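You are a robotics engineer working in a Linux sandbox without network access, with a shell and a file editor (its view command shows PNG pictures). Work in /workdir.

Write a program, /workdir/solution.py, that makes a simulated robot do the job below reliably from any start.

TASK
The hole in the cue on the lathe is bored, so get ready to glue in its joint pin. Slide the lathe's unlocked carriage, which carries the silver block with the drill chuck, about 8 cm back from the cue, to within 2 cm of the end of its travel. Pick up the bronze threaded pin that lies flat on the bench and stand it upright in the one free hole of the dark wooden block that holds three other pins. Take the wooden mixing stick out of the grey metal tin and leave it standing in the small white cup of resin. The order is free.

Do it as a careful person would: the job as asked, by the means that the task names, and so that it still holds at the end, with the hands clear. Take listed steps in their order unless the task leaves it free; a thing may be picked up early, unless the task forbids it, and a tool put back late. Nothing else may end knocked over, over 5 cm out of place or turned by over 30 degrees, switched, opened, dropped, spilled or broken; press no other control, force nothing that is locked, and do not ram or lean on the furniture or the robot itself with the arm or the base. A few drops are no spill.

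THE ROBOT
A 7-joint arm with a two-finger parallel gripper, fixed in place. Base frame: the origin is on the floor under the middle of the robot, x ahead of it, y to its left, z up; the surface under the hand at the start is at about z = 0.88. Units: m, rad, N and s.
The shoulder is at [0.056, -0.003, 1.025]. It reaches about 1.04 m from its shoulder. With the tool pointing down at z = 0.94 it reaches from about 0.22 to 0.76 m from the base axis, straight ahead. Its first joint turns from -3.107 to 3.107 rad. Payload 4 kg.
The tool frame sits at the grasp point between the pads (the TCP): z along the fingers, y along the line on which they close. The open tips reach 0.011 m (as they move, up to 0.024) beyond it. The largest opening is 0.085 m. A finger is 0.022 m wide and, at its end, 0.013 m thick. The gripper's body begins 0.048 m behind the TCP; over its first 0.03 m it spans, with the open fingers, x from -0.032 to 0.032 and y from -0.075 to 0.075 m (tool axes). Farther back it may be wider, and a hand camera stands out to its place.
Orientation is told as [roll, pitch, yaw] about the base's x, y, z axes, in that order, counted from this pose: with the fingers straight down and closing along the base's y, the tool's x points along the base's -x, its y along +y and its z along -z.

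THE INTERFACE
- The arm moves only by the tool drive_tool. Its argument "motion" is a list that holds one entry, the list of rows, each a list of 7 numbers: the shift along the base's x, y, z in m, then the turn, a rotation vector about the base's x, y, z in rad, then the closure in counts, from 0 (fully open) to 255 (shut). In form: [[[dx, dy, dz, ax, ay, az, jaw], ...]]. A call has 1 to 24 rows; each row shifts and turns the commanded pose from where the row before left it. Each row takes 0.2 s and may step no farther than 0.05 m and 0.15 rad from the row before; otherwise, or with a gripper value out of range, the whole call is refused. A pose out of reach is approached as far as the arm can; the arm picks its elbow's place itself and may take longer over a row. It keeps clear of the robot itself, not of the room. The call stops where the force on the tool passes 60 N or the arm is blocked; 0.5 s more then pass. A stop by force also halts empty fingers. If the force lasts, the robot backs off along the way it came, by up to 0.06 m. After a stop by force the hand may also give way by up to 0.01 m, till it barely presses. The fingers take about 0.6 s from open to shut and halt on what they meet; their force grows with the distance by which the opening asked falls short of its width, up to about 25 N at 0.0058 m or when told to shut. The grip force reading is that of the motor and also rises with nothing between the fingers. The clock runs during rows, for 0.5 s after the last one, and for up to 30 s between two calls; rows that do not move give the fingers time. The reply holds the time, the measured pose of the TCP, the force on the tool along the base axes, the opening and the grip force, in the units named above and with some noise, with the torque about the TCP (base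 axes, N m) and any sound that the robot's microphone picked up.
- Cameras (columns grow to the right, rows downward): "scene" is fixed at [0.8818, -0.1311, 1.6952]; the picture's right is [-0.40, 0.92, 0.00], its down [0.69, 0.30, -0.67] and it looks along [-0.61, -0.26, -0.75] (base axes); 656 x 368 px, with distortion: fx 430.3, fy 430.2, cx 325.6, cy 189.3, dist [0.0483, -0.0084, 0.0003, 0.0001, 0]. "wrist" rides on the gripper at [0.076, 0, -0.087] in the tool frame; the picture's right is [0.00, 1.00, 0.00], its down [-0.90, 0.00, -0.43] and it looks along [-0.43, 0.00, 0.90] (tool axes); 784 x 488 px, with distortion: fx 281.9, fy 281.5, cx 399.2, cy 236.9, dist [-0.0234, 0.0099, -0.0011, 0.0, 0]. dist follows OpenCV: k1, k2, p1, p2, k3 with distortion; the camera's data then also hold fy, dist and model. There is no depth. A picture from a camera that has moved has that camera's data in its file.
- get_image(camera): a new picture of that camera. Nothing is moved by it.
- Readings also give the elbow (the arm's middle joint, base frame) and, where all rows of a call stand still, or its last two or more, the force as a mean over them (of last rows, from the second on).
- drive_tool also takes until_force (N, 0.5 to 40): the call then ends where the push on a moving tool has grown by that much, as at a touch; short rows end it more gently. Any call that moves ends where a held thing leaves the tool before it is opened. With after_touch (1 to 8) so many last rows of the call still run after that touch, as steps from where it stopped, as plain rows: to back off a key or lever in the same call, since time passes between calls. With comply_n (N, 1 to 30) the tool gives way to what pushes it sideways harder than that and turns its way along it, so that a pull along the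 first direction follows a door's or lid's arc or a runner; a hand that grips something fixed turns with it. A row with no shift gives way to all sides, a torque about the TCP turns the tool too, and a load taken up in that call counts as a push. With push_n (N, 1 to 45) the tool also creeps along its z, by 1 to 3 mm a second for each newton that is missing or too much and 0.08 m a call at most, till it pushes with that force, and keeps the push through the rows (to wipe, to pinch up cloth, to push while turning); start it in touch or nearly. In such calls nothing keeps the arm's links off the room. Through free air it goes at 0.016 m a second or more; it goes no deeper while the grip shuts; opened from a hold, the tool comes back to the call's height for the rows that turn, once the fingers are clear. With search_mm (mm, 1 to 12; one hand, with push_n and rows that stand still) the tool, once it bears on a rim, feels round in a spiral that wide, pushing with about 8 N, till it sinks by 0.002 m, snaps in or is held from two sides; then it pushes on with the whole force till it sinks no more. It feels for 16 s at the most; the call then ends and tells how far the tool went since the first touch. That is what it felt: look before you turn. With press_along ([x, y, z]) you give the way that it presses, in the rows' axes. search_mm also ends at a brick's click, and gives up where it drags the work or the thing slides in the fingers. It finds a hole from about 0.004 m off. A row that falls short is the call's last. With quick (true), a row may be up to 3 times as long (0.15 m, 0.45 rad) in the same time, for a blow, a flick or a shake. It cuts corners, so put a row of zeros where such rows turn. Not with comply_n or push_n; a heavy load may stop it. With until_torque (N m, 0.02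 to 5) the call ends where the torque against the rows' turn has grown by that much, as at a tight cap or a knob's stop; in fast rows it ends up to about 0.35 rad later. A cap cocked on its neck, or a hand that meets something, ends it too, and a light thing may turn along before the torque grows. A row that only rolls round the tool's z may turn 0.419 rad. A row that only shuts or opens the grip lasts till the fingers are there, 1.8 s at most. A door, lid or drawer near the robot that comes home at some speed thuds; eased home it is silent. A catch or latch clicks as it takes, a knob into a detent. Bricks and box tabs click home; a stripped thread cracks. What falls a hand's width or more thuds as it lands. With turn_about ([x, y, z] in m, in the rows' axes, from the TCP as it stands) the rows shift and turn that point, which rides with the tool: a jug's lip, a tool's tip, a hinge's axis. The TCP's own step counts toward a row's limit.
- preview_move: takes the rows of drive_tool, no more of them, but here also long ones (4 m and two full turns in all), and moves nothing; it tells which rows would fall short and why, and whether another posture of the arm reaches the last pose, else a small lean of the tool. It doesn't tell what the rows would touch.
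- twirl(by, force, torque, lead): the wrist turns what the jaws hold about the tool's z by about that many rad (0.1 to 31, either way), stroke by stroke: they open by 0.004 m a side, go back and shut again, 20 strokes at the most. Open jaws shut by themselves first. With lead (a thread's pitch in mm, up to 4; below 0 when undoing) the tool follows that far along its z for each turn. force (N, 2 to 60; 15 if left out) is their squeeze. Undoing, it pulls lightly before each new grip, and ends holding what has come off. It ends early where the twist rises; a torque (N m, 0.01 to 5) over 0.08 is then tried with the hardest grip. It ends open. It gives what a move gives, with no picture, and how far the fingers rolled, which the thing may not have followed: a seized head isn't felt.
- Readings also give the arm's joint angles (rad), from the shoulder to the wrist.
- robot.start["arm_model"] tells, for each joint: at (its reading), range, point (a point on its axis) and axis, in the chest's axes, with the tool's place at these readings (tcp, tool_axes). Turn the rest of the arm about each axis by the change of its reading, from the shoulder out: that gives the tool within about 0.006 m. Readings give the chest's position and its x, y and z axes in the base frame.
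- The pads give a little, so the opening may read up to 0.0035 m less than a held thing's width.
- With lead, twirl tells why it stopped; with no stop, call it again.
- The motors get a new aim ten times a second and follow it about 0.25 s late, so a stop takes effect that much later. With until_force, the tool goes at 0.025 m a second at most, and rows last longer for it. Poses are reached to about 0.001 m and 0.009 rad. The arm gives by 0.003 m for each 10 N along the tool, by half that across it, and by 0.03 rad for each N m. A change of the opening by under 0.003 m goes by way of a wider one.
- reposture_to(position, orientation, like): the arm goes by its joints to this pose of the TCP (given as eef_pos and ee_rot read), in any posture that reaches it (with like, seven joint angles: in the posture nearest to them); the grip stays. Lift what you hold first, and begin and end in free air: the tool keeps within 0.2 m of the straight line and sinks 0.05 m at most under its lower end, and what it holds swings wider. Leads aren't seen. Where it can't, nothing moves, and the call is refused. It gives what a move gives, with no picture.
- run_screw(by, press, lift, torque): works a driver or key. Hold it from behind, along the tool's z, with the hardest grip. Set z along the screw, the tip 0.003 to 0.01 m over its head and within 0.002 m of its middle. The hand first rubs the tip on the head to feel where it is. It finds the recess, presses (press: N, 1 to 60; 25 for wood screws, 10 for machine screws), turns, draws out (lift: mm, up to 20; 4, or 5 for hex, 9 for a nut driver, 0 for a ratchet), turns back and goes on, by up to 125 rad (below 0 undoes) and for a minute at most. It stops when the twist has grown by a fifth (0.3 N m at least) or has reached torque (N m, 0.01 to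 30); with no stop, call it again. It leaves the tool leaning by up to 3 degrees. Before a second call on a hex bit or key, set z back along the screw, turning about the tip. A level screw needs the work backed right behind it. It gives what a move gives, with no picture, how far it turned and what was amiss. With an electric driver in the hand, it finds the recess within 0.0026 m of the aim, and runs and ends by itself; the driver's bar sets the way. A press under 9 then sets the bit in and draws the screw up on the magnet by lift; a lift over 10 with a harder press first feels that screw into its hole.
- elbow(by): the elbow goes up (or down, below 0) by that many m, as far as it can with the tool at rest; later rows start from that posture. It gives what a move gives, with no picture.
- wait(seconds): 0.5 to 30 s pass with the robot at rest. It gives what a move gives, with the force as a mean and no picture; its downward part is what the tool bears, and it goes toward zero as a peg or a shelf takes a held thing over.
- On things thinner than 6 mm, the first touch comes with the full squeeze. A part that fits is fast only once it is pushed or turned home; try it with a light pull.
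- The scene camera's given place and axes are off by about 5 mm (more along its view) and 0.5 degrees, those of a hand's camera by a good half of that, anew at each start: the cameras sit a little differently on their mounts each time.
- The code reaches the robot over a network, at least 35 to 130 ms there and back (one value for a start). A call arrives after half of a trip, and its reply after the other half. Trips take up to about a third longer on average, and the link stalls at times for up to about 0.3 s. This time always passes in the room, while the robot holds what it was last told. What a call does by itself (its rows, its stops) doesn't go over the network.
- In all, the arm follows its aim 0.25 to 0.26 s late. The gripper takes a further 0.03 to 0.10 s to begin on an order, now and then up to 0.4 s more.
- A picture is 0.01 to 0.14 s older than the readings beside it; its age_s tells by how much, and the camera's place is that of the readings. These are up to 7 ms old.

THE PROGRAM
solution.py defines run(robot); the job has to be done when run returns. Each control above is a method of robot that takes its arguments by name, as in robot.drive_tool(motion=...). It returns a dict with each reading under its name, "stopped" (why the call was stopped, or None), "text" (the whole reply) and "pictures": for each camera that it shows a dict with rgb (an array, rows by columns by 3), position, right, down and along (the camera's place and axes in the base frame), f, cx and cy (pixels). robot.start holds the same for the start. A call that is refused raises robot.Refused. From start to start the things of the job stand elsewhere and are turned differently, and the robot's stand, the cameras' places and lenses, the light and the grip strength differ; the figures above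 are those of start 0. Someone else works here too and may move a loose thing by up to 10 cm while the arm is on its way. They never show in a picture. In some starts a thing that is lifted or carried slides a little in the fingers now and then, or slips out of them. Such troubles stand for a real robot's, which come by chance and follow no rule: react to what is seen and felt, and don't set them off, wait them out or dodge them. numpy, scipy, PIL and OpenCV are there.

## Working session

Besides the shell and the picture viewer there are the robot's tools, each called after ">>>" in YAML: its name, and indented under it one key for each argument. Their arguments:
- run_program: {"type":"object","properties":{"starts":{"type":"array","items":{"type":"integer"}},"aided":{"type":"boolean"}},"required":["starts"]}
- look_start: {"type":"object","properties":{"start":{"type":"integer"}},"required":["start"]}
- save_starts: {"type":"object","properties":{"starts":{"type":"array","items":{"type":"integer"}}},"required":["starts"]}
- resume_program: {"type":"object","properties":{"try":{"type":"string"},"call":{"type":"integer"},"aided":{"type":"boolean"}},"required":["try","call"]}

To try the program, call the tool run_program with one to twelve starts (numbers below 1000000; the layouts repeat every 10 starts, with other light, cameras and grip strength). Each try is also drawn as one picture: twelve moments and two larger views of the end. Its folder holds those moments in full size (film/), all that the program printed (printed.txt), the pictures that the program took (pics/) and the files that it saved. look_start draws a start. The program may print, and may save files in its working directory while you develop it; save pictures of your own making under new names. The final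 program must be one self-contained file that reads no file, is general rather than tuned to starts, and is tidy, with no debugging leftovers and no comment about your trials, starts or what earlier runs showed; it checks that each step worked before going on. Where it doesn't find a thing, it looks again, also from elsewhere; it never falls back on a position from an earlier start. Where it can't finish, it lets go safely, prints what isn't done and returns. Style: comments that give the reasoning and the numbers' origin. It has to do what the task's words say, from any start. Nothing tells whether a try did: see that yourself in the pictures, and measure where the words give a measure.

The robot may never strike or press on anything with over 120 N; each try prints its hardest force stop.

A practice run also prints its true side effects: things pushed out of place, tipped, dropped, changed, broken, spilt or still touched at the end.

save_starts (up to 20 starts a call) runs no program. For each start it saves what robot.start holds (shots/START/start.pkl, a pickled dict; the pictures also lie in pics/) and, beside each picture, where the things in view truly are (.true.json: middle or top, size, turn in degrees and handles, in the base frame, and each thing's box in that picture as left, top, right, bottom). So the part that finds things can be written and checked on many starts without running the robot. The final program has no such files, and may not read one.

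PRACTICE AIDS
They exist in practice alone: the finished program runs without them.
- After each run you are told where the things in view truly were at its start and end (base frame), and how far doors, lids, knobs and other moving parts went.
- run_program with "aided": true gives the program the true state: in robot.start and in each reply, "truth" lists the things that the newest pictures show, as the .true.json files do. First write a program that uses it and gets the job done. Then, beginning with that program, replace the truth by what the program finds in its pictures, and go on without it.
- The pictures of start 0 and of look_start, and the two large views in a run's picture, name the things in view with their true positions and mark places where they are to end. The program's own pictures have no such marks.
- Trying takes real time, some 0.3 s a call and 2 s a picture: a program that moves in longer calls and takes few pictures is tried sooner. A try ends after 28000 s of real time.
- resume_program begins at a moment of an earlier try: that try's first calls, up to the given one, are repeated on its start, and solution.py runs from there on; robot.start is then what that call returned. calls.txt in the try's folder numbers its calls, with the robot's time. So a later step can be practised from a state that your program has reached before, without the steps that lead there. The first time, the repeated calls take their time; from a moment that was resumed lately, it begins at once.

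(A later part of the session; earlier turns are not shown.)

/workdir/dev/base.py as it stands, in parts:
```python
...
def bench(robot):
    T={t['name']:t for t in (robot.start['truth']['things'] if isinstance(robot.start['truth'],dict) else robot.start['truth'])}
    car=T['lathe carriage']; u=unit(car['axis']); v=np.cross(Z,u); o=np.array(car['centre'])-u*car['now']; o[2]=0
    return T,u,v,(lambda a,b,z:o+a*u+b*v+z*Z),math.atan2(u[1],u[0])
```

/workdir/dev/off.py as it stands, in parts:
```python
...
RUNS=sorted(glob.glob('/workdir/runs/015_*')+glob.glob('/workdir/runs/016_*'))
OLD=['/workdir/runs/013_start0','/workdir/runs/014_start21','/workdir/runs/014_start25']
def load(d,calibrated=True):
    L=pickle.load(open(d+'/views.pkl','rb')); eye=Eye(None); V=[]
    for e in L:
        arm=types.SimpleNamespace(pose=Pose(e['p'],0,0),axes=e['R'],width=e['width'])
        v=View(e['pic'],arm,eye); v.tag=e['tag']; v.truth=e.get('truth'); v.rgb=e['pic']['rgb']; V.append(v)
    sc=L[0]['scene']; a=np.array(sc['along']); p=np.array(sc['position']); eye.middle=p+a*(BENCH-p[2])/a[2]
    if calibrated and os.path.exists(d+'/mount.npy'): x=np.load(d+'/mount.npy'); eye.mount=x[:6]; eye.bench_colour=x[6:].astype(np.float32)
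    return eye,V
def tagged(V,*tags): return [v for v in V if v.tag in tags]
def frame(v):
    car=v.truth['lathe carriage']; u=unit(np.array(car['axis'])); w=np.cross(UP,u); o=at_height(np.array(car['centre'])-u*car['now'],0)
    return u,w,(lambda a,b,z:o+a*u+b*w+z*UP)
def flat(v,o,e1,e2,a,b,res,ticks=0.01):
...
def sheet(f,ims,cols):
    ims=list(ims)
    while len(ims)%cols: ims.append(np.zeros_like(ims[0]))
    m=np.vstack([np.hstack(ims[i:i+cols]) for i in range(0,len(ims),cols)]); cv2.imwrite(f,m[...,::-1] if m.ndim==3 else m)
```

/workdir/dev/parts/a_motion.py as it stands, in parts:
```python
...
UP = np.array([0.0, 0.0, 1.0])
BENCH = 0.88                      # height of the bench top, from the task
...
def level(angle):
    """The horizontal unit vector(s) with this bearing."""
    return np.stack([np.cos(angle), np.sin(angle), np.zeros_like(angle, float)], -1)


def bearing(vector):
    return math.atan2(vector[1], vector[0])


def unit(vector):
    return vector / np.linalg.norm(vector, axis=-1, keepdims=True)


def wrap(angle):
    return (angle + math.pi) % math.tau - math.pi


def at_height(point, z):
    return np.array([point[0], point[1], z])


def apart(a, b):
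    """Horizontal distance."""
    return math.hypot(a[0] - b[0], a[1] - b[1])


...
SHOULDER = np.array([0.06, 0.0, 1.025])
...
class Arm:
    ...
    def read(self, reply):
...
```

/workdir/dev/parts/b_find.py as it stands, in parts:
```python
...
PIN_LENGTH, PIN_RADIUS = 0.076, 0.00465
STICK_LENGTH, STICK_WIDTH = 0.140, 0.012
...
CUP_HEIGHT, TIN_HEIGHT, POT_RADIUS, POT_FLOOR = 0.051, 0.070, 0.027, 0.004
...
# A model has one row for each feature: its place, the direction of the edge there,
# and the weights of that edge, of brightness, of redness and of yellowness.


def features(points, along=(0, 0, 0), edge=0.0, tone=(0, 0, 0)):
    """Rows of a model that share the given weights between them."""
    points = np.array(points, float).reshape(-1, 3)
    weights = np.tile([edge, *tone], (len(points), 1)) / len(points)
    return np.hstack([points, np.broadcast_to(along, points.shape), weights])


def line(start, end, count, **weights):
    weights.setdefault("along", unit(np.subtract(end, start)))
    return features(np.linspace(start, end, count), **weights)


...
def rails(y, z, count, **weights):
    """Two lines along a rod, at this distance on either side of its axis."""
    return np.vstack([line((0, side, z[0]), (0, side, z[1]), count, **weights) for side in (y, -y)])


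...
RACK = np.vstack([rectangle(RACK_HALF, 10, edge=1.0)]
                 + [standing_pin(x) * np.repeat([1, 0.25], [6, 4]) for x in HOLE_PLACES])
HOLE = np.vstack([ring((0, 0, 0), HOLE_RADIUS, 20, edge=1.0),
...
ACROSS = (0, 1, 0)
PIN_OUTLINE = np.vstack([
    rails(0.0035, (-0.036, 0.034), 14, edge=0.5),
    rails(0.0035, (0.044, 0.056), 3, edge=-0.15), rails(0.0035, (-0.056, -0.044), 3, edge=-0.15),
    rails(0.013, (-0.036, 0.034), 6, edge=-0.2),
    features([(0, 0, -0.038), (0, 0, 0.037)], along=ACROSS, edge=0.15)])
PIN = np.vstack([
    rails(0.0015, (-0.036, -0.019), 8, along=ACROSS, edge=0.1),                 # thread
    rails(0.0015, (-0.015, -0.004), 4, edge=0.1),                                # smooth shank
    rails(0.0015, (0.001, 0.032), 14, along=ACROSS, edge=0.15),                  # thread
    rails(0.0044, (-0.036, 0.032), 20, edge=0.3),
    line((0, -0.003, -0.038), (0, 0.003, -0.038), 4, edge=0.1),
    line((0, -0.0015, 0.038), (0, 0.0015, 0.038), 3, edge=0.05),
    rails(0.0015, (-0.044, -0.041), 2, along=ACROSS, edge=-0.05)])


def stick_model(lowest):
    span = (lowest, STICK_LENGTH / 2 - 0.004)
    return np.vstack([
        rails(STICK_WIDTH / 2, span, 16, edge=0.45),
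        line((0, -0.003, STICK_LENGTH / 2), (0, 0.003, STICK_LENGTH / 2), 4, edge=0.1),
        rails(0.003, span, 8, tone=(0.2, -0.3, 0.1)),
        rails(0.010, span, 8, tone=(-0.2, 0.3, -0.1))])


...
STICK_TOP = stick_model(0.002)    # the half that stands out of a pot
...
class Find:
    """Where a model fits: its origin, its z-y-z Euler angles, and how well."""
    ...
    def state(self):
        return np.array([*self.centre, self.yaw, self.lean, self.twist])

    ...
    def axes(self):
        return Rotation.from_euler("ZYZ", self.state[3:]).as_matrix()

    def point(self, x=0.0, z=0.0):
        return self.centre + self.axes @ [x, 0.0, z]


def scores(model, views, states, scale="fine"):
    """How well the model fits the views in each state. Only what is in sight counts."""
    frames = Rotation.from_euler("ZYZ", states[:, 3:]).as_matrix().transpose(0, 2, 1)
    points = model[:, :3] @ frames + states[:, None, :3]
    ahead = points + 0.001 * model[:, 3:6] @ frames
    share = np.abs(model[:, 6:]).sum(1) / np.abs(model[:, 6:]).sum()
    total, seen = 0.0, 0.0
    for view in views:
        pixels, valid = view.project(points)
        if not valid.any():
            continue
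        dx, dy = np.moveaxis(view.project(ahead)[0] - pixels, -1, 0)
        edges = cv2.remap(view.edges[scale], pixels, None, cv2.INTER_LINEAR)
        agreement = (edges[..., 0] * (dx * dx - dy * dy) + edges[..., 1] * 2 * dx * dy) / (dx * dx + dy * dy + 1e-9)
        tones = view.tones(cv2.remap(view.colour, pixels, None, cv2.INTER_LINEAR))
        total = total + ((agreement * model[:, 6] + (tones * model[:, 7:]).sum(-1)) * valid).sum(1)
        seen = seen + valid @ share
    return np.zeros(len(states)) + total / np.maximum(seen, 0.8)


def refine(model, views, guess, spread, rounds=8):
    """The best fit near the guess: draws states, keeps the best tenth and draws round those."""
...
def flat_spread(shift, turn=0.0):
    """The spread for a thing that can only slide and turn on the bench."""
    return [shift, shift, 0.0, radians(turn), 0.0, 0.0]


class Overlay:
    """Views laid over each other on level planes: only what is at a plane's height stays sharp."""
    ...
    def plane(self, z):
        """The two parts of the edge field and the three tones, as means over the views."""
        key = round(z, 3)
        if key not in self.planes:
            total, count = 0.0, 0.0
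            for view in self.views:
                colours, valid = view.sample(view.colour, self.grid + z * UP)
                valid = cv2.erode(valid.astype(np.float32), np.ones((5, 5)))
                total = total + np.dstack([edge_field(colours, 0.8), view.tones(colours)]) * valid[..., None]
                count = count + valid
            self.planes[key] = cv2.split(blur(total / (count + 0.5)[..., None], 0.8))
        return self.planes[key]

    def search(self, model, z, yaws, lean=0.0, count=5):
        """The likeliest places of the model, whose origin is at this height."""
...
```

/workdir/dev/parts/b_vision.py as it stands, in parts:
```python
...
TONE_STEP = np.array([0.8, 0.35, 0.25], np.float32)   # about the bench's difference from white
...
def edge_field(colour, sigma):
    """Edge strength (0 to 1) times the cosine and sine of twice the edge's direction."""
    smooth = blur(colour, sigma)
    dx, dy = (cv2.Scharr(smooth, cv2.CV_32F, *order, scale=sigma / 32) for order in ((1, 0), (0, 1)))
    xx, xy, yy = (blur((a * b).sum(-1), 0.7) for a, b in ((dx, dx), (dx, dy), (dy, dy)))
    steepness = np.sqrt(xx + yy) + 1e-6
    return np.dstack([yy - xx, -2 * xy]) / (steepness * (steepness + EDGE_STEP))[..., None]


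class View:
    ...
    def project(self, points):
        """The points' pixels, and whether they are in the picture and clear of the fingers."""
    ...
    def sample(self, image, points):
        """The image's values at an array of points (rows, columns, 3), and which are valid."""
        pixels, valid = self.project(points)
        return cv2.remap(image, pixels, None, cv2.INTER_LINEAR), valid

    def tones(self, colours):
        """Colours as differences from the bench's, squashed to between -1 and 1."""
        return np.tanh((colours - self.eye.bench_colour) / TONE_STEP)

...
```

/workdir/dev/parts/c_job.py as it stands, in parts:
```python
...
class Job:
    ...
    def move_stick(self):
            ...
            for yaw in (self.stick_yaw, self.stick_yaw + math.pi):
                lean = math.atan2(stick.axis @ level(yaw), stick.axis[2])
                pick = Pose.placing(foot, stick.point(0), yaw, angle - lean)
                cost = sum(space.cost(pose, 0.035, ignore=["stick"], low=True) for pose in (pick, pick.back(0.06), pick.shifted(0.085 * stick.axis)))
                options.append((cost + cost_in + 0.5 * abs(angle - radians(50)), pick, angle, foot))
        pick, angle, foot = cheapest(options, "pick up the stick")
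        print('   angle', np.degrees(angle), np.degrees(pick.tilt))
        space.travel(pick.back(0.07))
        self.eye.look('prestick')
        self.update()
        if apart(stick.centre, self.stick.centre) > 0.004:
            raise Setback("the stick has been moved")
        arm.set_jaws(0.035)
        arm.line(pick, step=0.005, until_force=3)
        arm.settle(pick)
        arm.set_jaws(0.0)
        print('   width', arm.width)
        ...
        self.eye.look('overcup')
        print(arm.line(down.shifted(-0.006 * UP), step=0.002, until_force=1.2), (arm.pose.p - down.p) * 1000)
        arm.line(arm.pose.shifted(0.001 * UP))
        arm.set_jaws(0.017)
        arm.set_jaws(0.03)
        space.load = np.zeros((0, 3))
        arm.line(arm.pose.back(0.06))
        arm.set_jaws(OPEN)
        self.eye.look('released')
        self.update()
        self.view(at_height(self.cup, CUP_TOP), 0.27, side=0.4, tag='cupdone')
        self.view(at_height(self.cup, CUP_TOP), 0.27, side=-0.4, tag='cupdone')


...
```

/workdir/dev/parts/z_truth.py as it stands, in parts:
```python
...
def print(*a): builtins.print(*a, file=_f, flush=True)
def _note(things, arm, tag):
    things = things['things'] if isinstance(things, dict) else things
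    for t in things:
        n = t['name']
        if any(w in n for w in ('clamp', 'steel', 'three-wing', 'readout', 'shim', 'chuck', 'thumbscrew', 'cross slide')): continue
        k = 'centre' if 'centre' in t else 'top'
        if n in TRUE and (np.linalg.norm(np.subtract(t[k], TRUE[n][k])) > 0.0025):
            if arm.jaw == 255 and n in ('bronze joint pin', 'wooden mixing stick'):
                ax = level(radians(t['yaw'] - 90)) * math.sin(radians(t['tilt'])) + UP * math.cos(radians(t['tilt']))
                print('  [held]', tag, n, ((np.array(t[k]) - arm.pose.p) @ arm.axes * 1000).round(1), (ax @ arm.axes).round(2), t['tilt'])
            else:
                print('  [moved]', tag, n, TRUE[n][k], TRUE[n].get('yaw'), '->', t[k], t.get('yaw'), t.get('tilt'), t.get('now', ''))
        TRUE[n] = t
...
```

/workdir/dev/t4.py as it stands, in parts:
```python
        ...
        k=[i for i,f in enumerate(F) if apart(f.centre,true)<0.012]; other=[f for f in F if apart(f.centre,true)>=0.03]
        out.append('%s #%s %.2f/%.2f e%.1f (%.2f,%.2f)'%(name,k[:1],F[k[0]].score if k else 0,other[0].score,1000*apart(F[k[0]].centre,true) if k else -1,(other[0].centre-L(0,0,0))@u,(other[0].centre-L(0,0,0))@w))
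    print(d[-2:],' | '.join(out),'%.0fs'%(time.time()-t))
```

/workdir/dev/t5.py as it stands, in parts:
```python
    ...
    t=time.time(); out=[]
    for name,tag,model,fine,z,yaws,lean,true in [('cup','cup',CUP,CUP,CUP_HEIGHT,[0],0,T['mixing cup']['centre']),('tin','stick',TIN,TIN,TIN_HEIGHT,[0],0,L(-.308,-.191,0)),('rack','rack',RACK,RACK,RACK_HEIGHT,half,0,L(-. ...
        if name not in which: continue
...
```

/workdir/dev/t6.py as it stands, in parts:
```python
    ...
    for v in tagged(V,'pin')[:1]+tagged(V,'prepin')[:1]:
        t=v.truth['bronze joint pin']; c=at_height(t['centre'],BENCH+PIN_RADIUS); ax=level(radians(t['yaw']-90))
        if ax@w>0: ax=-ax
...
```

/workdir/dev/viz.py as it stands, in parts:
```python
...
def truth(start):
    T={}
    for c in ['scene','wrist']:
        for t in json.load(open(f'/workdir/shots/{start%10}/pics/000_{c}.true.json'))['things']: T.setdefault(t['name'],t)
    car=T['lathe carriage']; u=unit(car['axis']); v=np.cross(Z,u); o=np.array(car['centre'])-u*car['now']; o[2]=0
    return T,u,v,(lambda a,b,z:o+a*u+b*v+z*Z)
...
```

View /workdir/dev/m1.png

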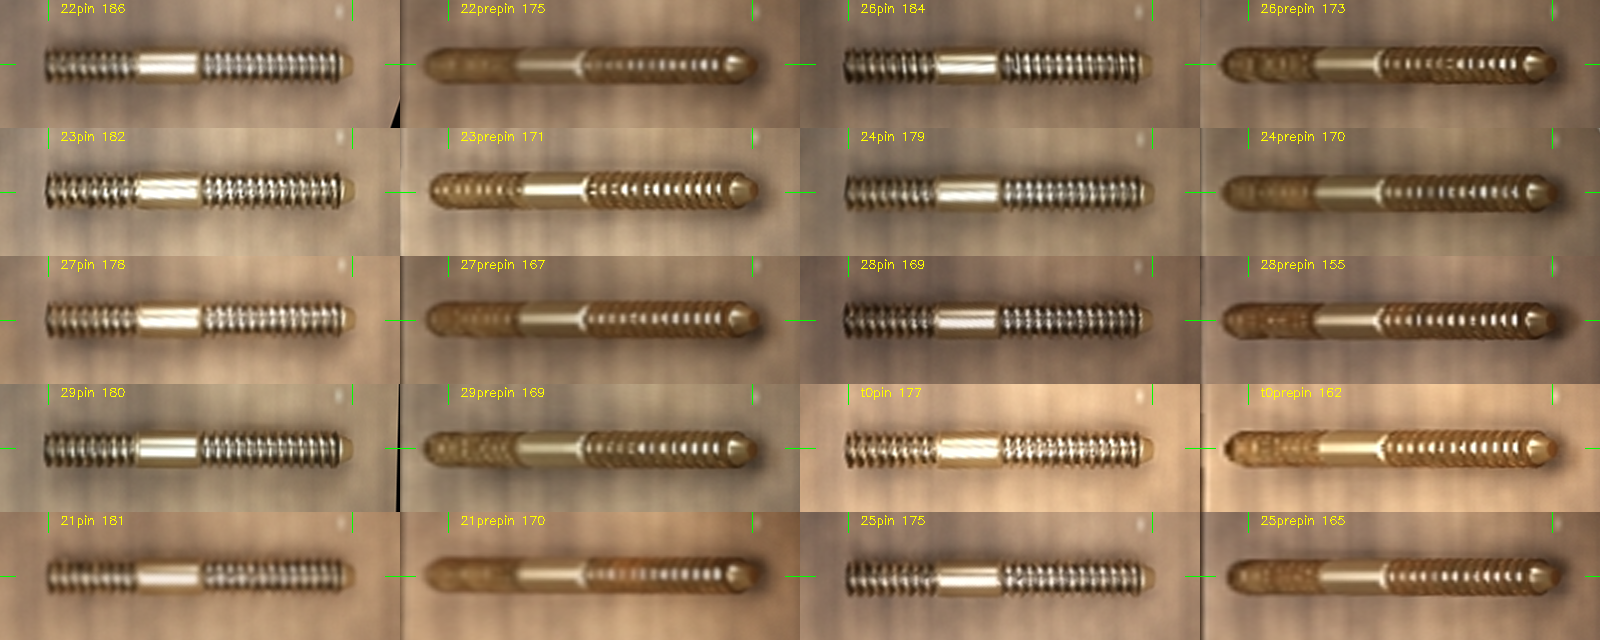

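```bash
cd /workdir; python - <<'E'
import re
p='dev/parts/b_vision.py'; s=open(p).read()
s=s.replace('''    """Edge strength (0 to 1) times the cosine and sine of twice the edge's direction."""''','''    """Edge strength (0 to 1) times the cosine and the sine of twice the edge's direction, and alone."""''')
s=s.replace('''    return np.dstack([yy - xx, -2 * xy]) / (steepness''','''    return np.dstack([yy - xx, -2 * xy, xx + yy]) / (steepness''')
open(p,'w').write(s)
p='dev/parts/b_find.py'; s=open(p).read()
s=s.replace('''# and the weights of that edge, of brightness, of redness and of yellowness.''','''# and the weights of that edge, of edges in any direction ("busy"), of brightness,
# of redness and of yellowness.''')
s=s.replace("edge=0.0, tone=(0, 0, 0)):","edge=0.0, busy=0.0, tone=(0, 0, 0)):").replace("np.tile([edge, *tone]","np.tile([edge, busy, *tone]")
s=s.replace("np.repeat([1, 0.25], [6, 4])","np.repeat([1, 0.25], [6, 5])")
s=s.replace("((agreement * model[:, 6] + (tones * model[:, 7:]).sum(-1)) * valid).sum(1)","((agreement * model[:, 6] + edges[..., 2] * model[:, 7] + (tones * model[:, 8:]).sum(-1)) * valid).sum(1)")
s=s.replace("The two parts of the edge field and the three tones","The three parts of the edge field and the three tones")
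a=s.index("PIN = np.vstack(["); b=s.index("def stick_model")
s=s[:a]+'''PIN = np.vstack([
    rails(0.001, (-0.014, -0.002), 4, tone=(0.35, 0, 0)),                        # the smooth shank shines
    rails(0.001, (-0.036, -0.018), 6, busy=0.15, tone=(0.05, 0, 0)),             # threads glitter
    rails(0.001, (0.002, 0.033), 10, busy=0.25, tone=(0.1, 0, 0)),
    rails(0.004, (-0.037, -0.018), 6, tone=(-0.25, 0, 0)),                       # their flanks are dark
    rails(0.004, (0.002, 0.034), 10, tone=(-0.25, 0, 0)),
    rails(0.0046, (-0.036, 0.034), 12, edge=0.15),
    rails(0.010, (-0.036, 0.034), 8, busy=-0.3),                                 # bare bench all round
    rails(0.002, (-0.046, -0.042), 2, busy=-0.05), rails(0.002, (0.042, 0.046), 2, busy=-0.05),
    line((0, -0.003, -0.038), (0, 0.003, -0.038), 3, edge=0.08)])


'''+s[b:]
open(p,'w').write(s)
E
cat > dev/t7.py <<'E'
import sys; sys.path.insert(0,'dev')
from off import *
half=np.radians(np.arange(0,180,7.5)); full=np.radians(np.arange(0,360,7.5))
for d in RUNS+OLD:
    eye,V=load(d); S=tagged(V,'start','survey'); u,w,L=frame(V[0]); true=tagged(V,'pin')[0].truth['bronze joint pin']['centre']; out=[]
    for name,C,c,reach,model in [('survey',S,SHOULDER+0.42*level(bearing(eye.middle)),0.66,PIN),('close',tagged(V,'pin')[:1],np.array(true),0.2,PIN),('pre',tagged(V,'prepin')[:1],np.array(true),0.1,PIN),('preO',tagged(V,'prepin')[:1],np.array(true),0.1,PIN_OUTLINE)]:
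        F0=Overlay(C,c,reach).search(model,BENCH+PIN_RADIUS,full,math.pi/2,6)
        F=[max((refine(model,C,replace(f,yaw=f.yaw+k*math.pi),flat_spread(0.002,4),7) for k in (0,1)),key=lambda f:f.score) for f in F0]
        k=[i for i,f in enumerate(F) if apart(f.centre,true)<0.02]; o=[i for i,f in enumerate(F) if apart(f.centre,true)>=0.03]
        if not k: out.append(name+' none'); continue
        f=F[k[0]]; e=(f.centre-true)*1000; other=max((F[i] for i in o),key=lambda f:f.score)
        out.append('%s %.2f/%.2f %.2f/%.2f e%.1f,%.1f y%.0f'%(name,F0[k[0]].score,F0[o[0]].score,f.score,other.score,e@u,e@w,np.degrees(wrap(f.yaw-bearing(-w))))+(' (%.2f,%.2f)'%((other.centre-L(0,0,0))@u,(other.centre-L(0,0,0))@w) if name=='survey' else ''))
    print(d[-2:],' | '.join(out))
E
python dev/t7.py
```

```text
22 survey none | close 0.57/0.49 1.52/0.91 e0.4,0.3 y-0 | pre 0.32/0.39 0.99/0.90 e-0.2,3.4 y0 | preO 0.49/0.41 0.94/0.43 e-1.6,0.9 y0
26 survey none | close 0.59/0.63 1.63/1.18 e0.2,0.6 y0 | pre 0.39/0.43 1.17/1.05 e-0.0,4.1 y0 | preO 0.50/0.41 0.95/0.47 e-1.5,2.0 y-180
23 survey none | close 0.51/0.45 1.51/0.94 e1.1,0.7 y-0 | pre 0.40/0.41 1.37/1.10 e0.7,2.6 y-0 | preO 0.51/0.46 0.88/0.53 e2.1,0.5 y180
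24 survey none | close 0.58/0.47 1.54/0.98 e0.4,0.4 y0 | pre none | preO 0.49/0.47 0.94/0.45 e-1.7,-0.1 y1
27 survey none | close 0.54/0.43 1.46/0.90 e0.7,0.7 y0 | pre 0.35/0.35 1.14/0.85 e0.3,2.9 y0 | preO 0.49/0.48 0.87/0.50 e1.5,1.1 y0
28 survey none | close 0.64/0.47 1.63/0.86 e0.6,1.3 y0 | pre 0.46/0.42 1.38/1.06 e-0.0,4.3 y0 | preO 0.52/0.37 0.95/0.41 e-1.5,0.3 y0
29 survey 0.65/0.68 1.03/0.99 e0.3,0.3 y0 (-0.80,0.40) | close 0.58/0.58 1.57/1.08 e0.3,1.1 y0 | pre 0.36/0.41 1.11/0.98 e-0.1,3.4 y-0 | preO 0.48/0.38 0.86/0.43 e-1.6,1.4 y-180
t0 survey none | close none | pre none | preO 0.50/0.37 0.92/0.45 e-1.2,2.1 y180
21 survey none | close 0.49/0.41 1.31/0.86 e0.5,0.5 y1 | pre 0.34/0.33 1.15/0.84 e0.4,3.0 y-0 | preO 0.47/0.46 0.97/0.48 e-1.0,-0.2 y1
25 survey none | close 0.52/0.51 1.50/0.90 e0.2,0.6 y0 | pre 0.37/0.42 1.28/1.07 e-0.1,2.6 y0 | preO 0.52/0.46 0.95/0.47 e-1.5,0.9 y-180
```

```bash
cd /workdir; python - <<'E'
p='dev/parts/b_vision.py'; s=open(p).read()
s=s.replace('''        """Colours as differences from the bench's, squashed to between -1 and 1."""
        return np.tanh((colours - self.eye.bench_colour) / TONE_STEP)''','''        """Colours as differences from the bench's (-1 to 1), and how foreign they are in all (0 to 1)."""
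        tones = np.tanh((colours - self.eye.bench_colour) / TONE_STEP)
        return np.dstack([tones, (tones * tones).mean(-1)])''')
open(p,'w').write(s)
p='dev/parts/b_find.py'; s=open(p).read()
s=s.replace('''of brightness,
# of redness and of yellowness.''','''of brightness,
# of redness, of yellowness and of a colour that is foreign to the bench.''')
s=s.replace("busy=0.0, tone=(0, 0, 0)):","busy=0.0, tone=(0, 0, 0), foreign=0.0):").replace("[edge, busy, *tone]","[edge, busy, *tone, foreign]")
s=s.replace("np.repeat([1, 0.25], [6, 5])","np.repeat([1, 0.25], [6, 6])").replace("and the three tones","and the four tones")
a=s.index("PIN_OUTLINE = np.vstack(["); b=s.index("PIN = np.vstack([")
s=s[:a]+'''PIN_OUTLINE = np.vstack([
    rails(0.0042, (-0.036, 0.034), 14, edge=0.5),
    rails(0.0042, (0.044, 0.056), 3, edge=-0.15), rails(0.0042, (-0.056, -0.044), 3, edge=-0.15),
    rails(0.013, (-0.036, 0.034), 6, edge=-0.2, foreign=-0.3),
    line((0, 0, -0.036), (0, 0, 0.034), 8, busy=0.2, foreign=-0.4),
    features([(0, 0, -0.038), (0, 0, 0.037)], along=ACROSS, edge=0.15)])
'''+s[b:]
open(p,'w').write(s)
E
cat > dev/t7.py <<'E'
import sys; sys.path.insert(0,'dev')
from off import *
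half=np.radians(np.arange(0,180,7.5)); full=np.radians(np.arange(0,360,7.5))
for d in RUNS+OLD:
    eye,V=load(d); S=tagged(V,'start','survey'); u,w,L=frame(V[0]); true=tagged(V,'pin')[0].truth['bronze joint pin']['centre']; out=[]
    for name,C,c,reach,model in [('survey',S,SHOULDER+0.42*level(bearing(eye.middle)),0.66,PIN_OUTLINE),('close',tagged(V,'pin')[:1],np.array(true),0.2,PIN),('pre',tagged(V,'prepin')[:1],np.array(true),0.1,PIN_OUTLINE)]:
        F0=Overlay(C,c,reach).search(PIN_OUTLINE,BENCH+PIN_RADIUS,half,math.pi/2,6)
        F=[max((refine(model,C,replace(f,yaw=f.yaw+k*math.pi),flat_spread(0.003,4),7) for k in (0,1)),key=lambda f:f.score) for f in F0]
        k=[i for i,f in enumerate(F) if apart(f.centre,true)<0.02]; o=[i for i,f in enumerate(F) if apart(f.centre,true)>=0.03]
        if not k: out.append(name+' none'); continue
        f=F[k[0]]; e=(f.centre-true)*1000; other=max((F[i] for i in o),key=lambda f:f.score)
        out.append('%s %.2f/%.2f %.2f/%.2f e%.1f,%.1f y%.0f'%(name,F0[k[0]].score,F0[o[0]].score,f.score,other.score,e@u,e@w,np.degrees(wrap(f.yaw-bearing(-w))))+(' (%.2f,%.2f)'%((other.centre-L(0,0,0))@u,(other.centre-L(0,0,0))@w) if name=='survey' else ''))
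    print(d[-2:],' | '.join(out))
E
python dev/t7.py
```

```text
22 survey 0.60/0.72 0.75/0.91 e-0.8,3.9 y-1 (0.06,-0.23) | close 0.46/0.41 1.52/0.93 e0.4,0.3 y-0 | pre 0.50/0.37 1.05/0.48 e-0.5,1.1 y-0
26 survey 0.69/0.68 0.88/0.85 e0.5,3.9 y-0 (0.06,-0.23) | close 0.48/0.39 1.63/0.74 e0.2,0.5 y0 | pre 0.51/0.38 1.07/0.52 e-0.4,1.7 y0
23 survey 0.60/0.65 0.83/0.84 e-0.3,2.0 y-1 (0.06,-0.23) | close 0.56/0.39 1.51/0.90 e1.1,0.7 y-0 | pre 0.55/0.38 1.01/0.56 e0.3,0.1 y0
24 survey 0.71/0.58 0.89/0.79 e-1.0,2.0 y179 (-0.99,-0.14) | close 0.59/0.39 1.54/0.89 e0.4,0.5 y0 | pre 0.55/0.39 1.08/0.48 e-0.4,1.1 y-0
27 survey 0.67/0.58 0.84/0.74 e-0.5,2.1 y180 (0.06,-0.22) | close 0.56/0.42 1.46/1.01 e0.7,0.7 y0 | pre 0.53/0.38 1.01/0.44 e0.1,0.3 y0
28 survey 0.67/0.61 0.86/0.69 e-0.7,2.1 y180 (-0.99,-0.14) | close 0.47/0.37 1.63/0.77 e0.6,1.3 y0 | pre 0.53/0.39 1.07/0.43 e-0.1,-0.0 y0
29 survey 0.71/0.61 0.86/0.88 e-1.1,4.0 y-0 (0.06,-0.23) | close 0.46/0.47 1.57/0.84 e0.3,0.9 y0 | pre 0.50/0.37 0.98/0.48 e-0.3,1.4 y-0
t0 survey 0.62/0.56 0.85/0.76 e0.1,4.7 y3 (-0.99,-0.14) | close 0.49/0.39 1.40/0.90 e0.2,1.0 y0 | pre 0.51/0.40 1.06/0.50 e-0.2,2.0 y180
21 survey 0.44/0.66 0.72/0.83 e-1.7,3.2 y-0 (0.06,-0.22) | close 0.60/0.38 1.31/0.84 e0.5,0.5 y1 | pre 0.52/0.46 1.05/0.50 e0.1,1.2 y0
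25 survey 0.54/0.76 0.92/0.94 e1.2,4.2 y2 (0.06,-0.22) | close 0.59/0.37 1.50/0.90 e0.2,0.6 y0 | pre 0.55/0.41 1.09/0.46 e-0.1,1.2 y0
```

```bash
cd /workdir; sed -i 's/8, busy=0.2, foreign=-0.4),/8, busy=0.3, tone=(0.3, 0.2, 0.3), foreign=-0.5),/' dev/parts/b_find.py; python dev/t7.py
```

```text
22 survey 0.59/0.69 0.72/0.84 e-1.9,3.6 y-1 (0.06,-0.22) | close 0.45/0.41 1.52/0.93 e0.4,0.4 y-0 | pre 0.59/0.40 1.14/0.58 e-0.6,1.1 y-0
26 survey 0.73/0.71 0.90/0.82 e-0.8,3.8 y-3 (0.06,-0.23) | close 0.48/0.41 1.63/0.87 e0.2,0.5 y0 | pre 0.61/0.39 1.20/0.49 e-0.4,1.7 y0
23 survey 0.65/0.70 0.87/0.82 e-1.0,2.0 y-1 (-0.99,-0.14) | close 0.55/0.41 1.51/0.94 e1.1,0.7 y-0 | pre 0.64/0.42 1.11/0.66 e-0.4,0.2 y1
24 survey 0.78/0.69 0.97/0.88 e-1.2,1.8 y179 (-0.99,-0.14) | close 0.58/0.43 1.54/0.92 e0.4,0.5 y0 | pre 0.65/0.43 1.18/0.54 e-0.5,1.1 y-0
27 survey 0.72/0.68 0.89/0.84 e-0.9,2.2 y179 (-0.99,-0.14) | close 0.60/0.48 1.46/1.01 e0.7,0.7 y0 | pre 0.62/0.37 1.09/0.44 e0.0,0.2 y0
28 survey 0.73/0.67 0.94/0.80 e-2.1,2.2 y178 (-0.99,-0.14) | close 0.48/0.38 1.63/0.87 e0.6,1.3 y0 | pre 0.64/0.41 1.18/0.55 e-0.1,-0.0 y0
29 survey 0.73/0.68 0.86/0.85 e-1.9,4.5 y179 (0.06,-0.23) | close 0.46/0.45 1.57/0.78 e0.3,0.9 y0 | pre 0.59/0.39 1.07/0.44 e-0.3,2.0 y180
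t0 survey 0.65/0.67 0.87/0.91 e-2.1,3.7 y180 (-0.99,-0.14) | close 0.48/0.43 1.40/0.90 e0.2,1.0 y0 | pre 0.61/0.42 1.16/0.54 e-0.2,1.8 y180
21 survey none | close 0.56/0.43 1.31/0.84 e0.5,0.2 y1 | pre 0.60/0.51 1.09/0.56 e0.0,1.6 y0
25 survey none | close 0.59/0.42 1.50/0.92 e0.2,0.6 y0 | pre 0.68/0.49 1.23/0.55 e-0.2,1.6 y0
```

```bash
cd /workdir; cat > dev/t8.py <<'E'
import sys; sys.path.insert(0,'dev')
from off import *
ims=[]
for d in [RUNS[0],RUNS[2],RUNS[6]]:
    eye,V=load(d); S=tagged(V,'start','survey'); u,w,L=frame(V[0])
    for c in [L(-.598,.031,.8846),L(.06,-.225,.8846),L(-.99,-.14,.8846)]:
        row=[flat(v,c,u,-w,(-0.06,0.06),(-0.06,0.06),0.0008,0) for v in S if v.project(c[None])[1][0]][:7]
        row+= [np.zeros_like(row[0])]*(7-len(row)); ims+=row
sheet('dev/m1.png',ims,7)
E
python dev/t8.py
```

```text
(no output)
```

View /workdir/dev/m1.png

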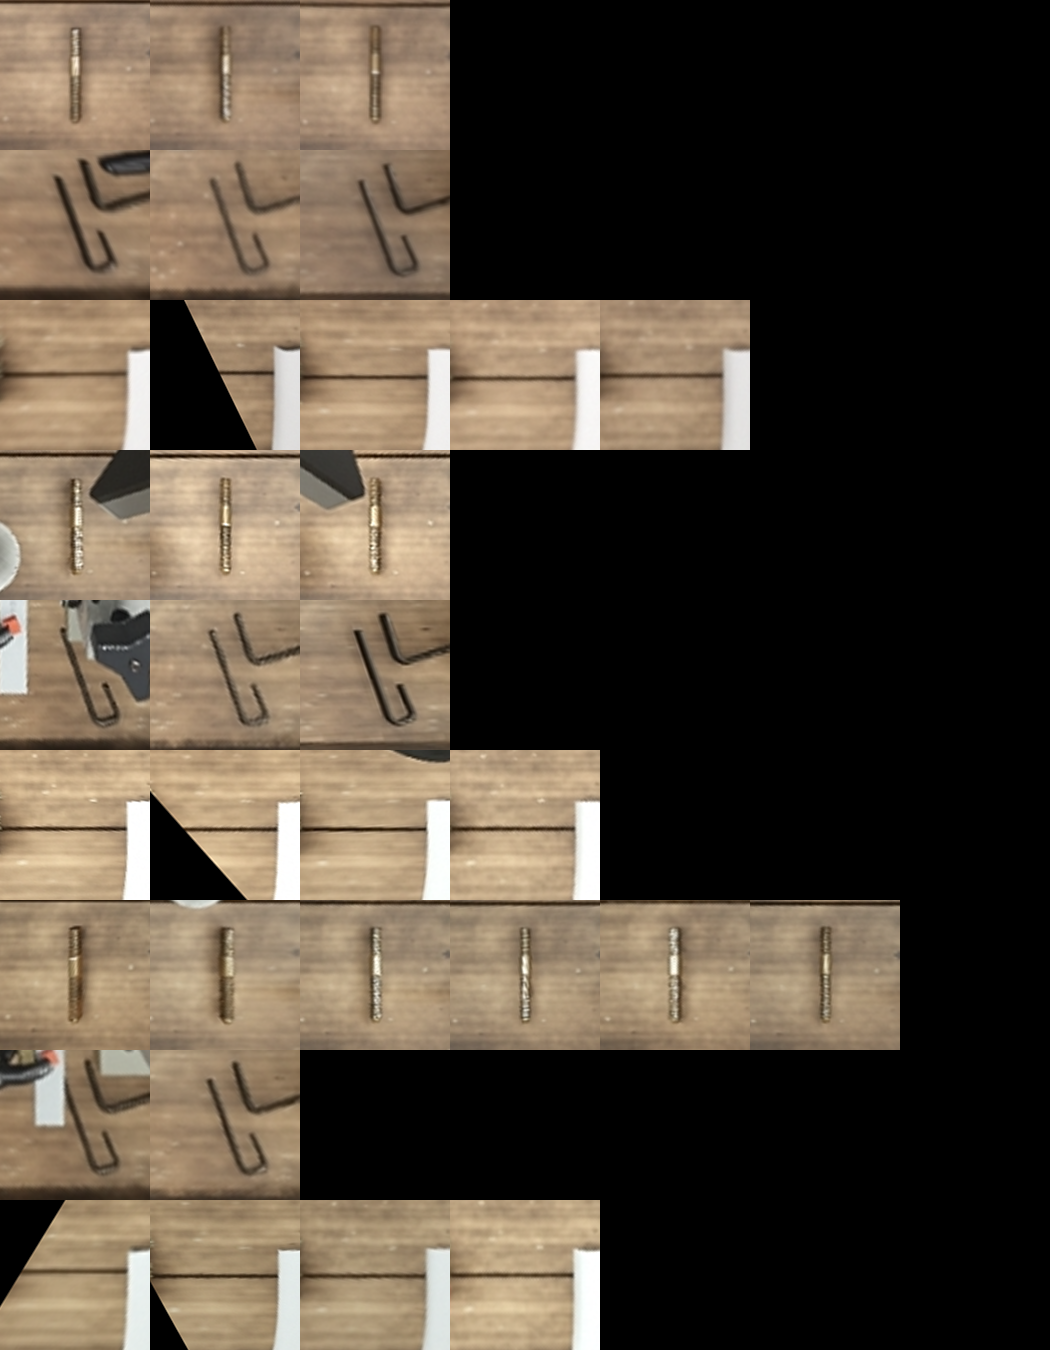

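```bash
cd /workdir; sed -i "s/0.66,PIN_OUTLINE)/0.66,BOTH)/; s/np.array(true),0.2,PIN)/np.array(true),0.2,BOTH)/; s/^half=/BOTH=np.vstack([PIN,PIN_OUTLINE]); half=/; s/math.pi\/2,6)/math.pi\/2,10)/" dev/t7.py; python dev/t7.py
```

```text
22 survey 0.59/0.69 1.54/1.27 e0.2,1.9 y0 (0.06,-0.23) | close 0.45/0.41 2.28/1.27 e0.2,0.9 y0 | pre 0.59/0.40 1.14/0.58 e-0.6,1.1 y-0
26 survey 0.73/0.71 1.84/1.32 e0.1,0.4 y-0 (-0.99,-0.14) | close 0.48/0.41 2.37/1.14 e0.1,1.1 y-0 | pre 0.61/0.39 1.20/0.49 e-0.4,1.7 y0
23 survey 0.65/0.70 1.71/1.66 e0.3,0.4 y-0 (-0.99,-0.14) | close 0.55/0.41 2.31/1.57 e0.9,0.5 y0 | pre 0.64/0.42 1.11/0.66 e-0.4,0.2 y1
24 survey 0.78/0.69 1.79/1.61 e0.2,-0.1 y0 (-0.99,-0.15) | close 0.58/0.43 2.39/1.50 e0.2,0.5 y0 | pre 0.65/0.43 1.18/0.54 e-0.5,1.1 y-0
27 survey 0.72/0.68 1.74/1.46 e0.7,-0.4 y-0 (-0.99,-0.15) | close 0.60/0.48 2.22/1.53 e0.6,0.6 y0 | pre 0.62/0.37 1.09/0.45 e0.0,0.2 y0
28 survey 0.73/0.67 1.82/1.50 e0.5,0.4 y0 (-0.99,-0.15) | close 0.48/0.38 2.37/1.18 e0.5,1.1 y0 | pre 0.64/0.41 1.18/0.55 e-0.1,-0.0 y0
29 survey 0.73/0.68 1.82/1.26 e0.3,0.2 y0 (-0.99,-0.14) | close 0.46/0.45 2.35/1.02 e0.2,1.2 y0 | pre 0.59/0.39 1.07/0.48 e-0.3,2.0 y180
t0 survey 0.65/0.67 1.71/1.54 e0.6,-0.5 y-0 (-0.99,-0.14) | close 0.48/0.43 2.13/1.31 e0.1,1.0 y0 | pre 0.61/0.42 1.16/0.54 e-0.2,1.8 y180
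21 survey none | close 0.56/0.43 2.07/1.35 e0.5,-0.3 y0 | pre 0.60/0.51 1.09/0.56 e0.0,1.6 y0
25 survey 0.54/0.73 1.71/1.36 e0.5,3.5 y0 (-0.99,-0.15) | close 0.59/0.42 2.15/1.58 e0.1,4.1 y0 | pre 0.68/0.49 1.23/0.55 e-0.2,1.6 y0
```

```bash
cd /workdir; cat > dev/t9.py <<'E'
import sys; sys.path.insert(0,'dev')
from off import *
half=np.radians(np.arange(0,180,7.5))
def M(shank,busy,cen,rim,edge,out,end,foreign,outb=0):
    th=lambda y,**k:np.vstack([rails(y,(-0.036,-0.018),6,**{a:np.multiply(b,0.4) for a,b in k.items()}),rails(y,(0.002,0.034),9,**{a:np.multiply(b,0.6) for a,b in k.items()})])
    return np.vstack([rails(0.001,(-0.014,-0.002),4,tone=(shank,0,0)),th(0.001,busy=busy,tone=(cen,0,0)),th(0.004,tone=(-rim,0,0)),rails(0.0046,(-0.036,0.034),12,edge=edge),
      rails(0.011,(-0.036,0.034),8,busy=-out,foreign=-foreign,tone=(outb,0,0)),rails(0.003,(-0.048,-0.043),2,busy=-end),rails(0.003,(0.043,0.048),2,busy=-end),features([(0,0,-0.038),(0,0,0.038)],along=ACROSS,edge=0.15)])
MS=[M(.35,.4,.15,.5,.15,.3,.05,0),M(.4,.2,0,.4,.3,.3,.1,.3),M(.5,.2,-.1,.4,.3,.3,.15,.3),M(.4,.2,.1,.5,.4,.3,.2,.3),M(.3,.3,0,.3,.4,.4,.2,.3),M(.6,.2,-.3,.3,.3,.3,.15,.3),M(.4,0,0,.4,.4,.1,.15,.3)]
for d in RUNS+OLD:
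    eye,V=load(d); S=tagged(V,'start','survey'); u,w,L=frame(V[0]); true=tagged(V,'pin')[0].truth['bronze joint pin']['centre']; out=[]
    for name,C,c,reach in [('survey',S,SHOULDER+0.42*level(bearing(eye.middle)),0.66),('close',tagged(V,'pin')[:1],np.array(true),0.2)]:
        F0=Overlay(C,c,reach).search(PIN_OUTLINE,BENCH+PIN_RADIUS,half,math.pi/2,8)
        for model in MS:
            F=[max((refine(model,C,replace(f,yaw=f.yaw+k*math.pi),flat_spread(0.003,4),5) for k in (0,1)),key=lambda f:f.score) for f in F0]
            k=[f.score for f in F if apart(f.centre,true)<0.02]+[0]; o=[f.score for f in F if apart(f.centre,true)>=0.03]
            out.append('%.2f/%.2f'%(k[0],max(o)))
        out.append('|')
    print(d[-2:],' '.join(out),flush=True)
E
time python dev/t9.py
```

```text
22 0.97/0.59 0.74/0.32 0.74/0.28 0.71/0.28 0.56/0.28 0.79/0.35 0.65/0.24 | 1.55/0.93 1.34/0.65 1.42/0.61 1.48/0.66 1.27/0.63 1.43/0.53 1.22/0.58 |
26 1.06/0.73 0.84/0.41 0.86/0.31 0.87/0.34 0.74/0.31 0.90/0.27 0.77/0.29 | 1.67/0.73 1.43/0.49 1.53/0.51 1.59/0.58 1.35/0.49 1.62/0.47 1.32/0.52 |
23 1.00/1.00 0.79/0.67 0.81/0.44 0.80/0.70 0.71/0.63 0.86/0.58 0.70/0.51 | 1.57/0.91 1.35/0.75 1.43/0.66 1.49/0.81 1.30/0.63 1.53/0.55 1.22/0.54 |
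24 0.94/0.86 0.72/0.54 0.71/0.50 0.69/0.58 0.58/0.50 0.75/0.48 0.63/0.41 | 1.60/0.87 1.39/0.62 1.47/0.50 1.54/0.69 1.34/0.64 1.52/0.50 1.27/0.49 |
27 0.98/0.80 0.75/0.47 0.75/0.45 0.76/0.53 0.63/0.48 0.77/0.50 0.68/0.38 | 1.51/0.85 1.30/0.58 1.37/0.55 1.45/0.68 1.24/0.58 1.38/0.51 1.20/0.53 |
28 1.08/0.84 0.80/0.55 0.79/0.48 0.75/0.47 0.60/0.47 0.83/0.52 0.68/0.32 | 1.65/0.80 1.45/0.54 1.56/0.48 1.55/0.58 1.31/0.57 1.64/0.49 1.32/0.46 |
29 1.07/0.66 0.85/0.37 0.87/0.29 0.90/0.37 0.76/0.33 0.90/0.31 0.77/0.30 | 1.59/0.74 1.39/0.49 1.47/0.52 1.53/0.55 1.30/0.35 1.54/0.71 1.26/0.51 |
t0 1.01/0.86 0.78/0.54 0.77/0.38 0.79/0.59 0.66/0.50 0.80/0.52 0.68/0.44 | 1.42/0.92 1.20/0.68 1.25/0.58 1.33/0.73 1.18/0.64 1.35/0.54 1.06/0.57 |
21 0.00/0.57 0.00/0.29 0.00/0.20 0.00/0.25 0.00/0.23 0.00/0.26 0.00/0.25 | 1.37/0.83 1.20/0.60 1.27/0.59 1.32/0.67 1.19/0.56 1.33/0.62 1.08/0.45 |
25 0.95/0.73 0.65/0.37 0.58/0.26 0.58/0.29 0.45/0.25 0.55/0.32 0.49/0.27 | 1.53/0.85 1.31/0.60 1.38/0.59 1.45/0.79 1.26/0.55 1.44/0.57 1.17/0.61 |
real	6m35.651s
user	6m33.908s
sys	0m2.467s
```

```bash
cd /workdir; python - <<'E'
p='dev/parts/b_find.py'; s=open(p).read()
a=s.index("PIN = np.vstack(["); b=s.index("def stick_model")
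s=s[:a]+'''PIN = np.vstack([
    rails(0.001, (-0.014, -0.002), 4, tone=(0.5, 0, 0)),                         # the smooth shank shines
    rails(0.001, (-0.036, -0.018), 6, busy=0.08, tone=(-0.04, 0, 0)),            # both threads glitter
    rails(0.001, (0.002, 0.034), 9, busy=0.12, tone=(-0.06, 0, 0)),
    rails(0.004, (-0.036, -0.018), 6, tone=(-0.16, 0, 0)),                       # their flanks are dark
    rails(0.004, (0.002, 0.034), 9, tone=(-0.24, 0, 0)),
    rails(0.0046, (-0.036, 0.034), 12, edge=0.3),
    rails(0.011, (-0.036, 0.034), 8, busy=-0.3, foreign=-0.3),                   # bare bench all round
    rails(0.003, (-0.048, -0.043), 2, busy=-0.15), rails(0.003, (0.043, 0.048), 2, busy=-0.15),
    features([(0, 0, -0.038), (0, 0, 0.038)], along=ACROSS, edge=0.15)])


'''+s[b:]
s+='''

def stick_in(pot, height, views):
    """The best fit of a stick that stands on the pot's floor and leans on its rim."""
    random = np.random.default_rng(0)
    count = 4000
    foot = 0.022 * np.sqrt(random.random((count, 1))) * level(random.uniform(0, math.tau, count)) + POT_FLOOR * UP
    rim = random.uniform(0.021, 0.025, (count, 1)) * level(random.uniform(0, math.tau, count)) + height * UP
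    axis = unit(rim - foot)
    states = np.column_stack([at_height(pot, BENCH) + foot + STICK_LENGTH / 2 * axis, np.arctan2(axis[:, 1], axis[:, 0]),
                              np.arccos(axis[:, 2]), random.normal(0, 0.4, count)])
    best = states[np.argsort(-scores(STICK_TOP, views, states, "coarse"))[:4]]
    return max((refine(STICK_TOP, views, Find(state[:3], *state[3:]), STICK_SPREAD, 12) for state in best), key=lambda find: find.score)
STICK_SPREAD = [0.002, 0.002, 0.001, 0.1, 0.03, 0.15]
'''
open(p,'w').write(s)
E
cat > dev/t10.py <<'E'
import sys; sys.path.insert(0,'dev')
from off import *
def rep(f,t):
    ax=level(radians(t['yaw']-90))*math.sin(radians(t['tilt']))+UP*math.cos(radians(t['tilt']))
    c=np.array(t['centre']); e=(f.point(z=0.048)-c-0.048*ax)*1000
    return '%.2f e%s a%.1f n%.0f'%(f.score,e.round(1),np.degrees(math.acos(min(1,ax@f.axes[:,2]))),np.degrees(wrap(bearing(f.axes[:,0])-radians(t['yaw']-90))))
for d in RUNS+OLD:
    eye,V=load(d); S=tagged(V,'start','survey'); u,w,L=frame(V[0]); out=[]
    if not tagged(V,'cupdone'): continue
    t=tagged(V,'prestick')[0].truth['wooden mixing stick']; T=V[-1].truth; tin=L(-.308,-.191,0); cup=T['mixing cup']['centre']; t0=time.time()
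    for C in (S,tagged(V,'stick'),tagged(V,'stick','prestick')): out.append(rep(stick_in(tin,TIN_HEIGHT,C),t))
    out.append('CUP '+rep(stick_in(cup,CUP_HEIGHT,tagged(V,'cupdone')),T['wooden mixing stick']))
    out.append('empty %.2f %.2f %.2f'%(stick_in(cup,CUP_HEIGHT,S).score,stick_in(cup,CUP_HEIGHT,tagged(V,'cup')).score,stick_in(tin,TIN_HEIGHT,tagged(V,'cupdone','released','precup')).score))
    print(d[-2:],' | '.join(out),'%.0fs'%(time.time()-t0),flush=True)
E
python dev/t10.py
```

```text
26 1.12 e[0.2 0.1 1.6] a0.6 n4 | 0.83 e[ 2.1 -1.9 -0.9] a4.0 n-4 | 0.96 e[ 1.4 -0.3  1.8] a2.8 n-3 | CUP 1.31 e[-0.2 -0.6  1.3] a0.4 n-4 | empty 0.66 0.71 0.00 5s
23 1.08 e[ 0.3  0.6 -0.6] a1.6 n3 | 0.76 e[-0.3  2.8 -4.1] a0.3 n-5 | 0.87 e[-0.4  1.5 -1.5] a0.2 n-4 | CUP 1.23 e[-0.2  0.1 -0.1] a0.8 n1 | empty 0.60 0.32 1.01 6s
24 1.15 e[ 0.2 -0.1  3.7] a0.3 n7 | 0.75 e[-0.6  0.4 -1.9] a1.3 n-6 | 0.88 e[-0.5  0.5 -1.7] a0.9 n-6 | CUP 1.28 e[-0.6  0.3 -0.3] a1.7 n2 | empty 0.44 0.31 0.64 7s
27 0.99 e[0.3 0.1 1.9] a0.9 n2 | 0.79 e[-0.3  2.3 -4.3] a0.9 n-6 | 0.85 e[-0.3  1.4 -2.3] a0.4 n-6 | CUP 1.09 e[0.9 0.  2.3] a0.6 n-6 | empty 0.38 0.81 0.59 8s
28 1.22 e[0.2 0.3 1.4] a0.4 n4 | 0.94 e[-0.9  0.4 -0.9] a0.8 n2 | 1.05 e[-0.8  0.2 -0.7] a0.4 n2 | CUP 1.32 e[-0.2  0.1  1.1] a0.7 n2 | empty 0.49 1.99 0.00 7s
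29 1.21 e[0.8 0.  0.5] a0.6 n3 | 0.84 e[ 1.7 -0.9 -0.8] a3.7 n-5 | 0.92 e[ 1.8 -0.5 -0.6] a2.1 n-5 | CUP 1.20 e[-3.5 -0.2 -2.8] a0.8 n-1 | empty 0.66 1.02 0.00 5s
t0 1.48 e[-0.1  0.6  2.3] a2.5 n3 | 0.87 e[ 0.7  1.  -3.9] a0.2 n-9 | 0.94 e[ 0.1  0.6 -2.6] a0.4 n-9 | CUP 1.27 e[ 0.2  0.4 -0.4] a1.2 n7 | empty 0.52 0.98 0.74 6s
21 1.25 e[0.4 0.1 2.2] a0.7 n6 | 1.00 e[-0.8 -0.1 -0.4] a1.9 n3 | 1.04 e[-0.4  0.3 -0.9] a1.8 n3 | CUP 1.03 e[ 0.1 -0.1  0.5] a1.4 n4 | empty 0.88 0.28 0.76 5s
25 1.25 e[0.6 0.1 2.1] a1.3 n1 | 0.98 e[-0.3  0.5 -1. ] a1.5 n2 | 1.03 e[-0.4  0.4 -0.9] a1.2 n2 | CUP 1.13 e[ 0.5  2.  -1.9] a0.6 n1 | empty 1.12 1.05 0.60 5s
```

```bash
cd /workdir; cat > dev/t11.py <<'E'
import sys; sys.path.insert(0,'dev')
from off import *
for d in RUNS+OLD:
    eye,V=load(d); out=[]
    if not tagged(V,'cupdone'): continue
    for v in tagged(V,'stick','prestick','cupdone'):
        t=v.truth['wooden mixing stick']; ax=level(radians(t['yaw']-90))*math.sin(radians(t['tilt']))+UP*math.cos(radians(t['tilt']))
        P=np.array(t['centre'])+np.linspace(0.02,0.06,10)[:,None]*ax
        c,ok=v.sample(v.colour,P[None]); out.append(str(v.tones(c)[0].mean(0).round(1)))
    print(d[-2:],*out)
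E
python dev/t11.py
```

```text
26 [ 0.3 -0.6  0.   0.1] [-0.2 -0.1  0.4  0.1] [ 0.4 -0.6 -0.   0.2] [ 0.5 -0.6 -0.1  0.2] [ 0.5 -0.7 -0.1  0.2]
23 [ 0.3 -0.5  0.   0.1] [-0.3  0.1  0.5  0.2] [ 0.3 -0.5  0.   0.1] [ 0.5 -0.6 -0.2  0.2] [ 0.4 -0.6 -0.2  0.2]
24 [ 0.4 -0.5  0.1  0.1] [-0.3  0.   0.5  0.1] [ 0.3 -0.5  0.1  0.1] [ 0.5 -0.6 -0.1  0.2] [ 0.5 -0.6 -0.2  0.2]
27 [ 0.4 -0.5  0.   0.1] [-0.2  0.   0.4  0.1] [ 0.3 -0.5  0.   0.1] [ 0.4 -0.5 -0.1  0.1] [ 0.3 -0.6 -0.1  0.1]
28 [ 0.4 -0.6  0.   0.2] [-0.2 -0.1  0.5  0.1] [ 0.5 -0.6  0.   0.2] [ 0.3 -0.7 -0.2  0.4] [ 0.1 -0.7 -0.3  0.4]
29 [ 0.3 -0.5  0.   0.1] [-0.2 -0.1  0.3  0.1] [ 0.3 -0.5 -0.   0.1] [-0.3 -0.7 -0.4  0.4] [-0.1 -0.6 -0.4  0.4]
t0 [ 0.3 -0.6 -0.1  0.1] [ 0.2 -0.4  0.   0.1] [ 0.3 -0.5 -0.   0.1] [ 0.4 -0.8 -0.2  0.3] [ 0.4 -0.6 -0.3  0.2]
21 [ 0.3 -0.5 -0.1  0.1] [ 0.3 -0.5  0.1  0.1] [ 0.3 -0.5 -0.   0.1] [ 0.5 -0.6 -0.3  0.2] [ 0.4 -0.6 -0.2  0.2]
25 [ 0.2 -0.5  0.   0.1] [ 0.3 -0.4  0.1  0.1] [ 0.3 -0.5  0.   0.1] [ 0.5 -0.6 -0.1  0.2] [ 0.4 -0.6 -0.1  0.2]
```

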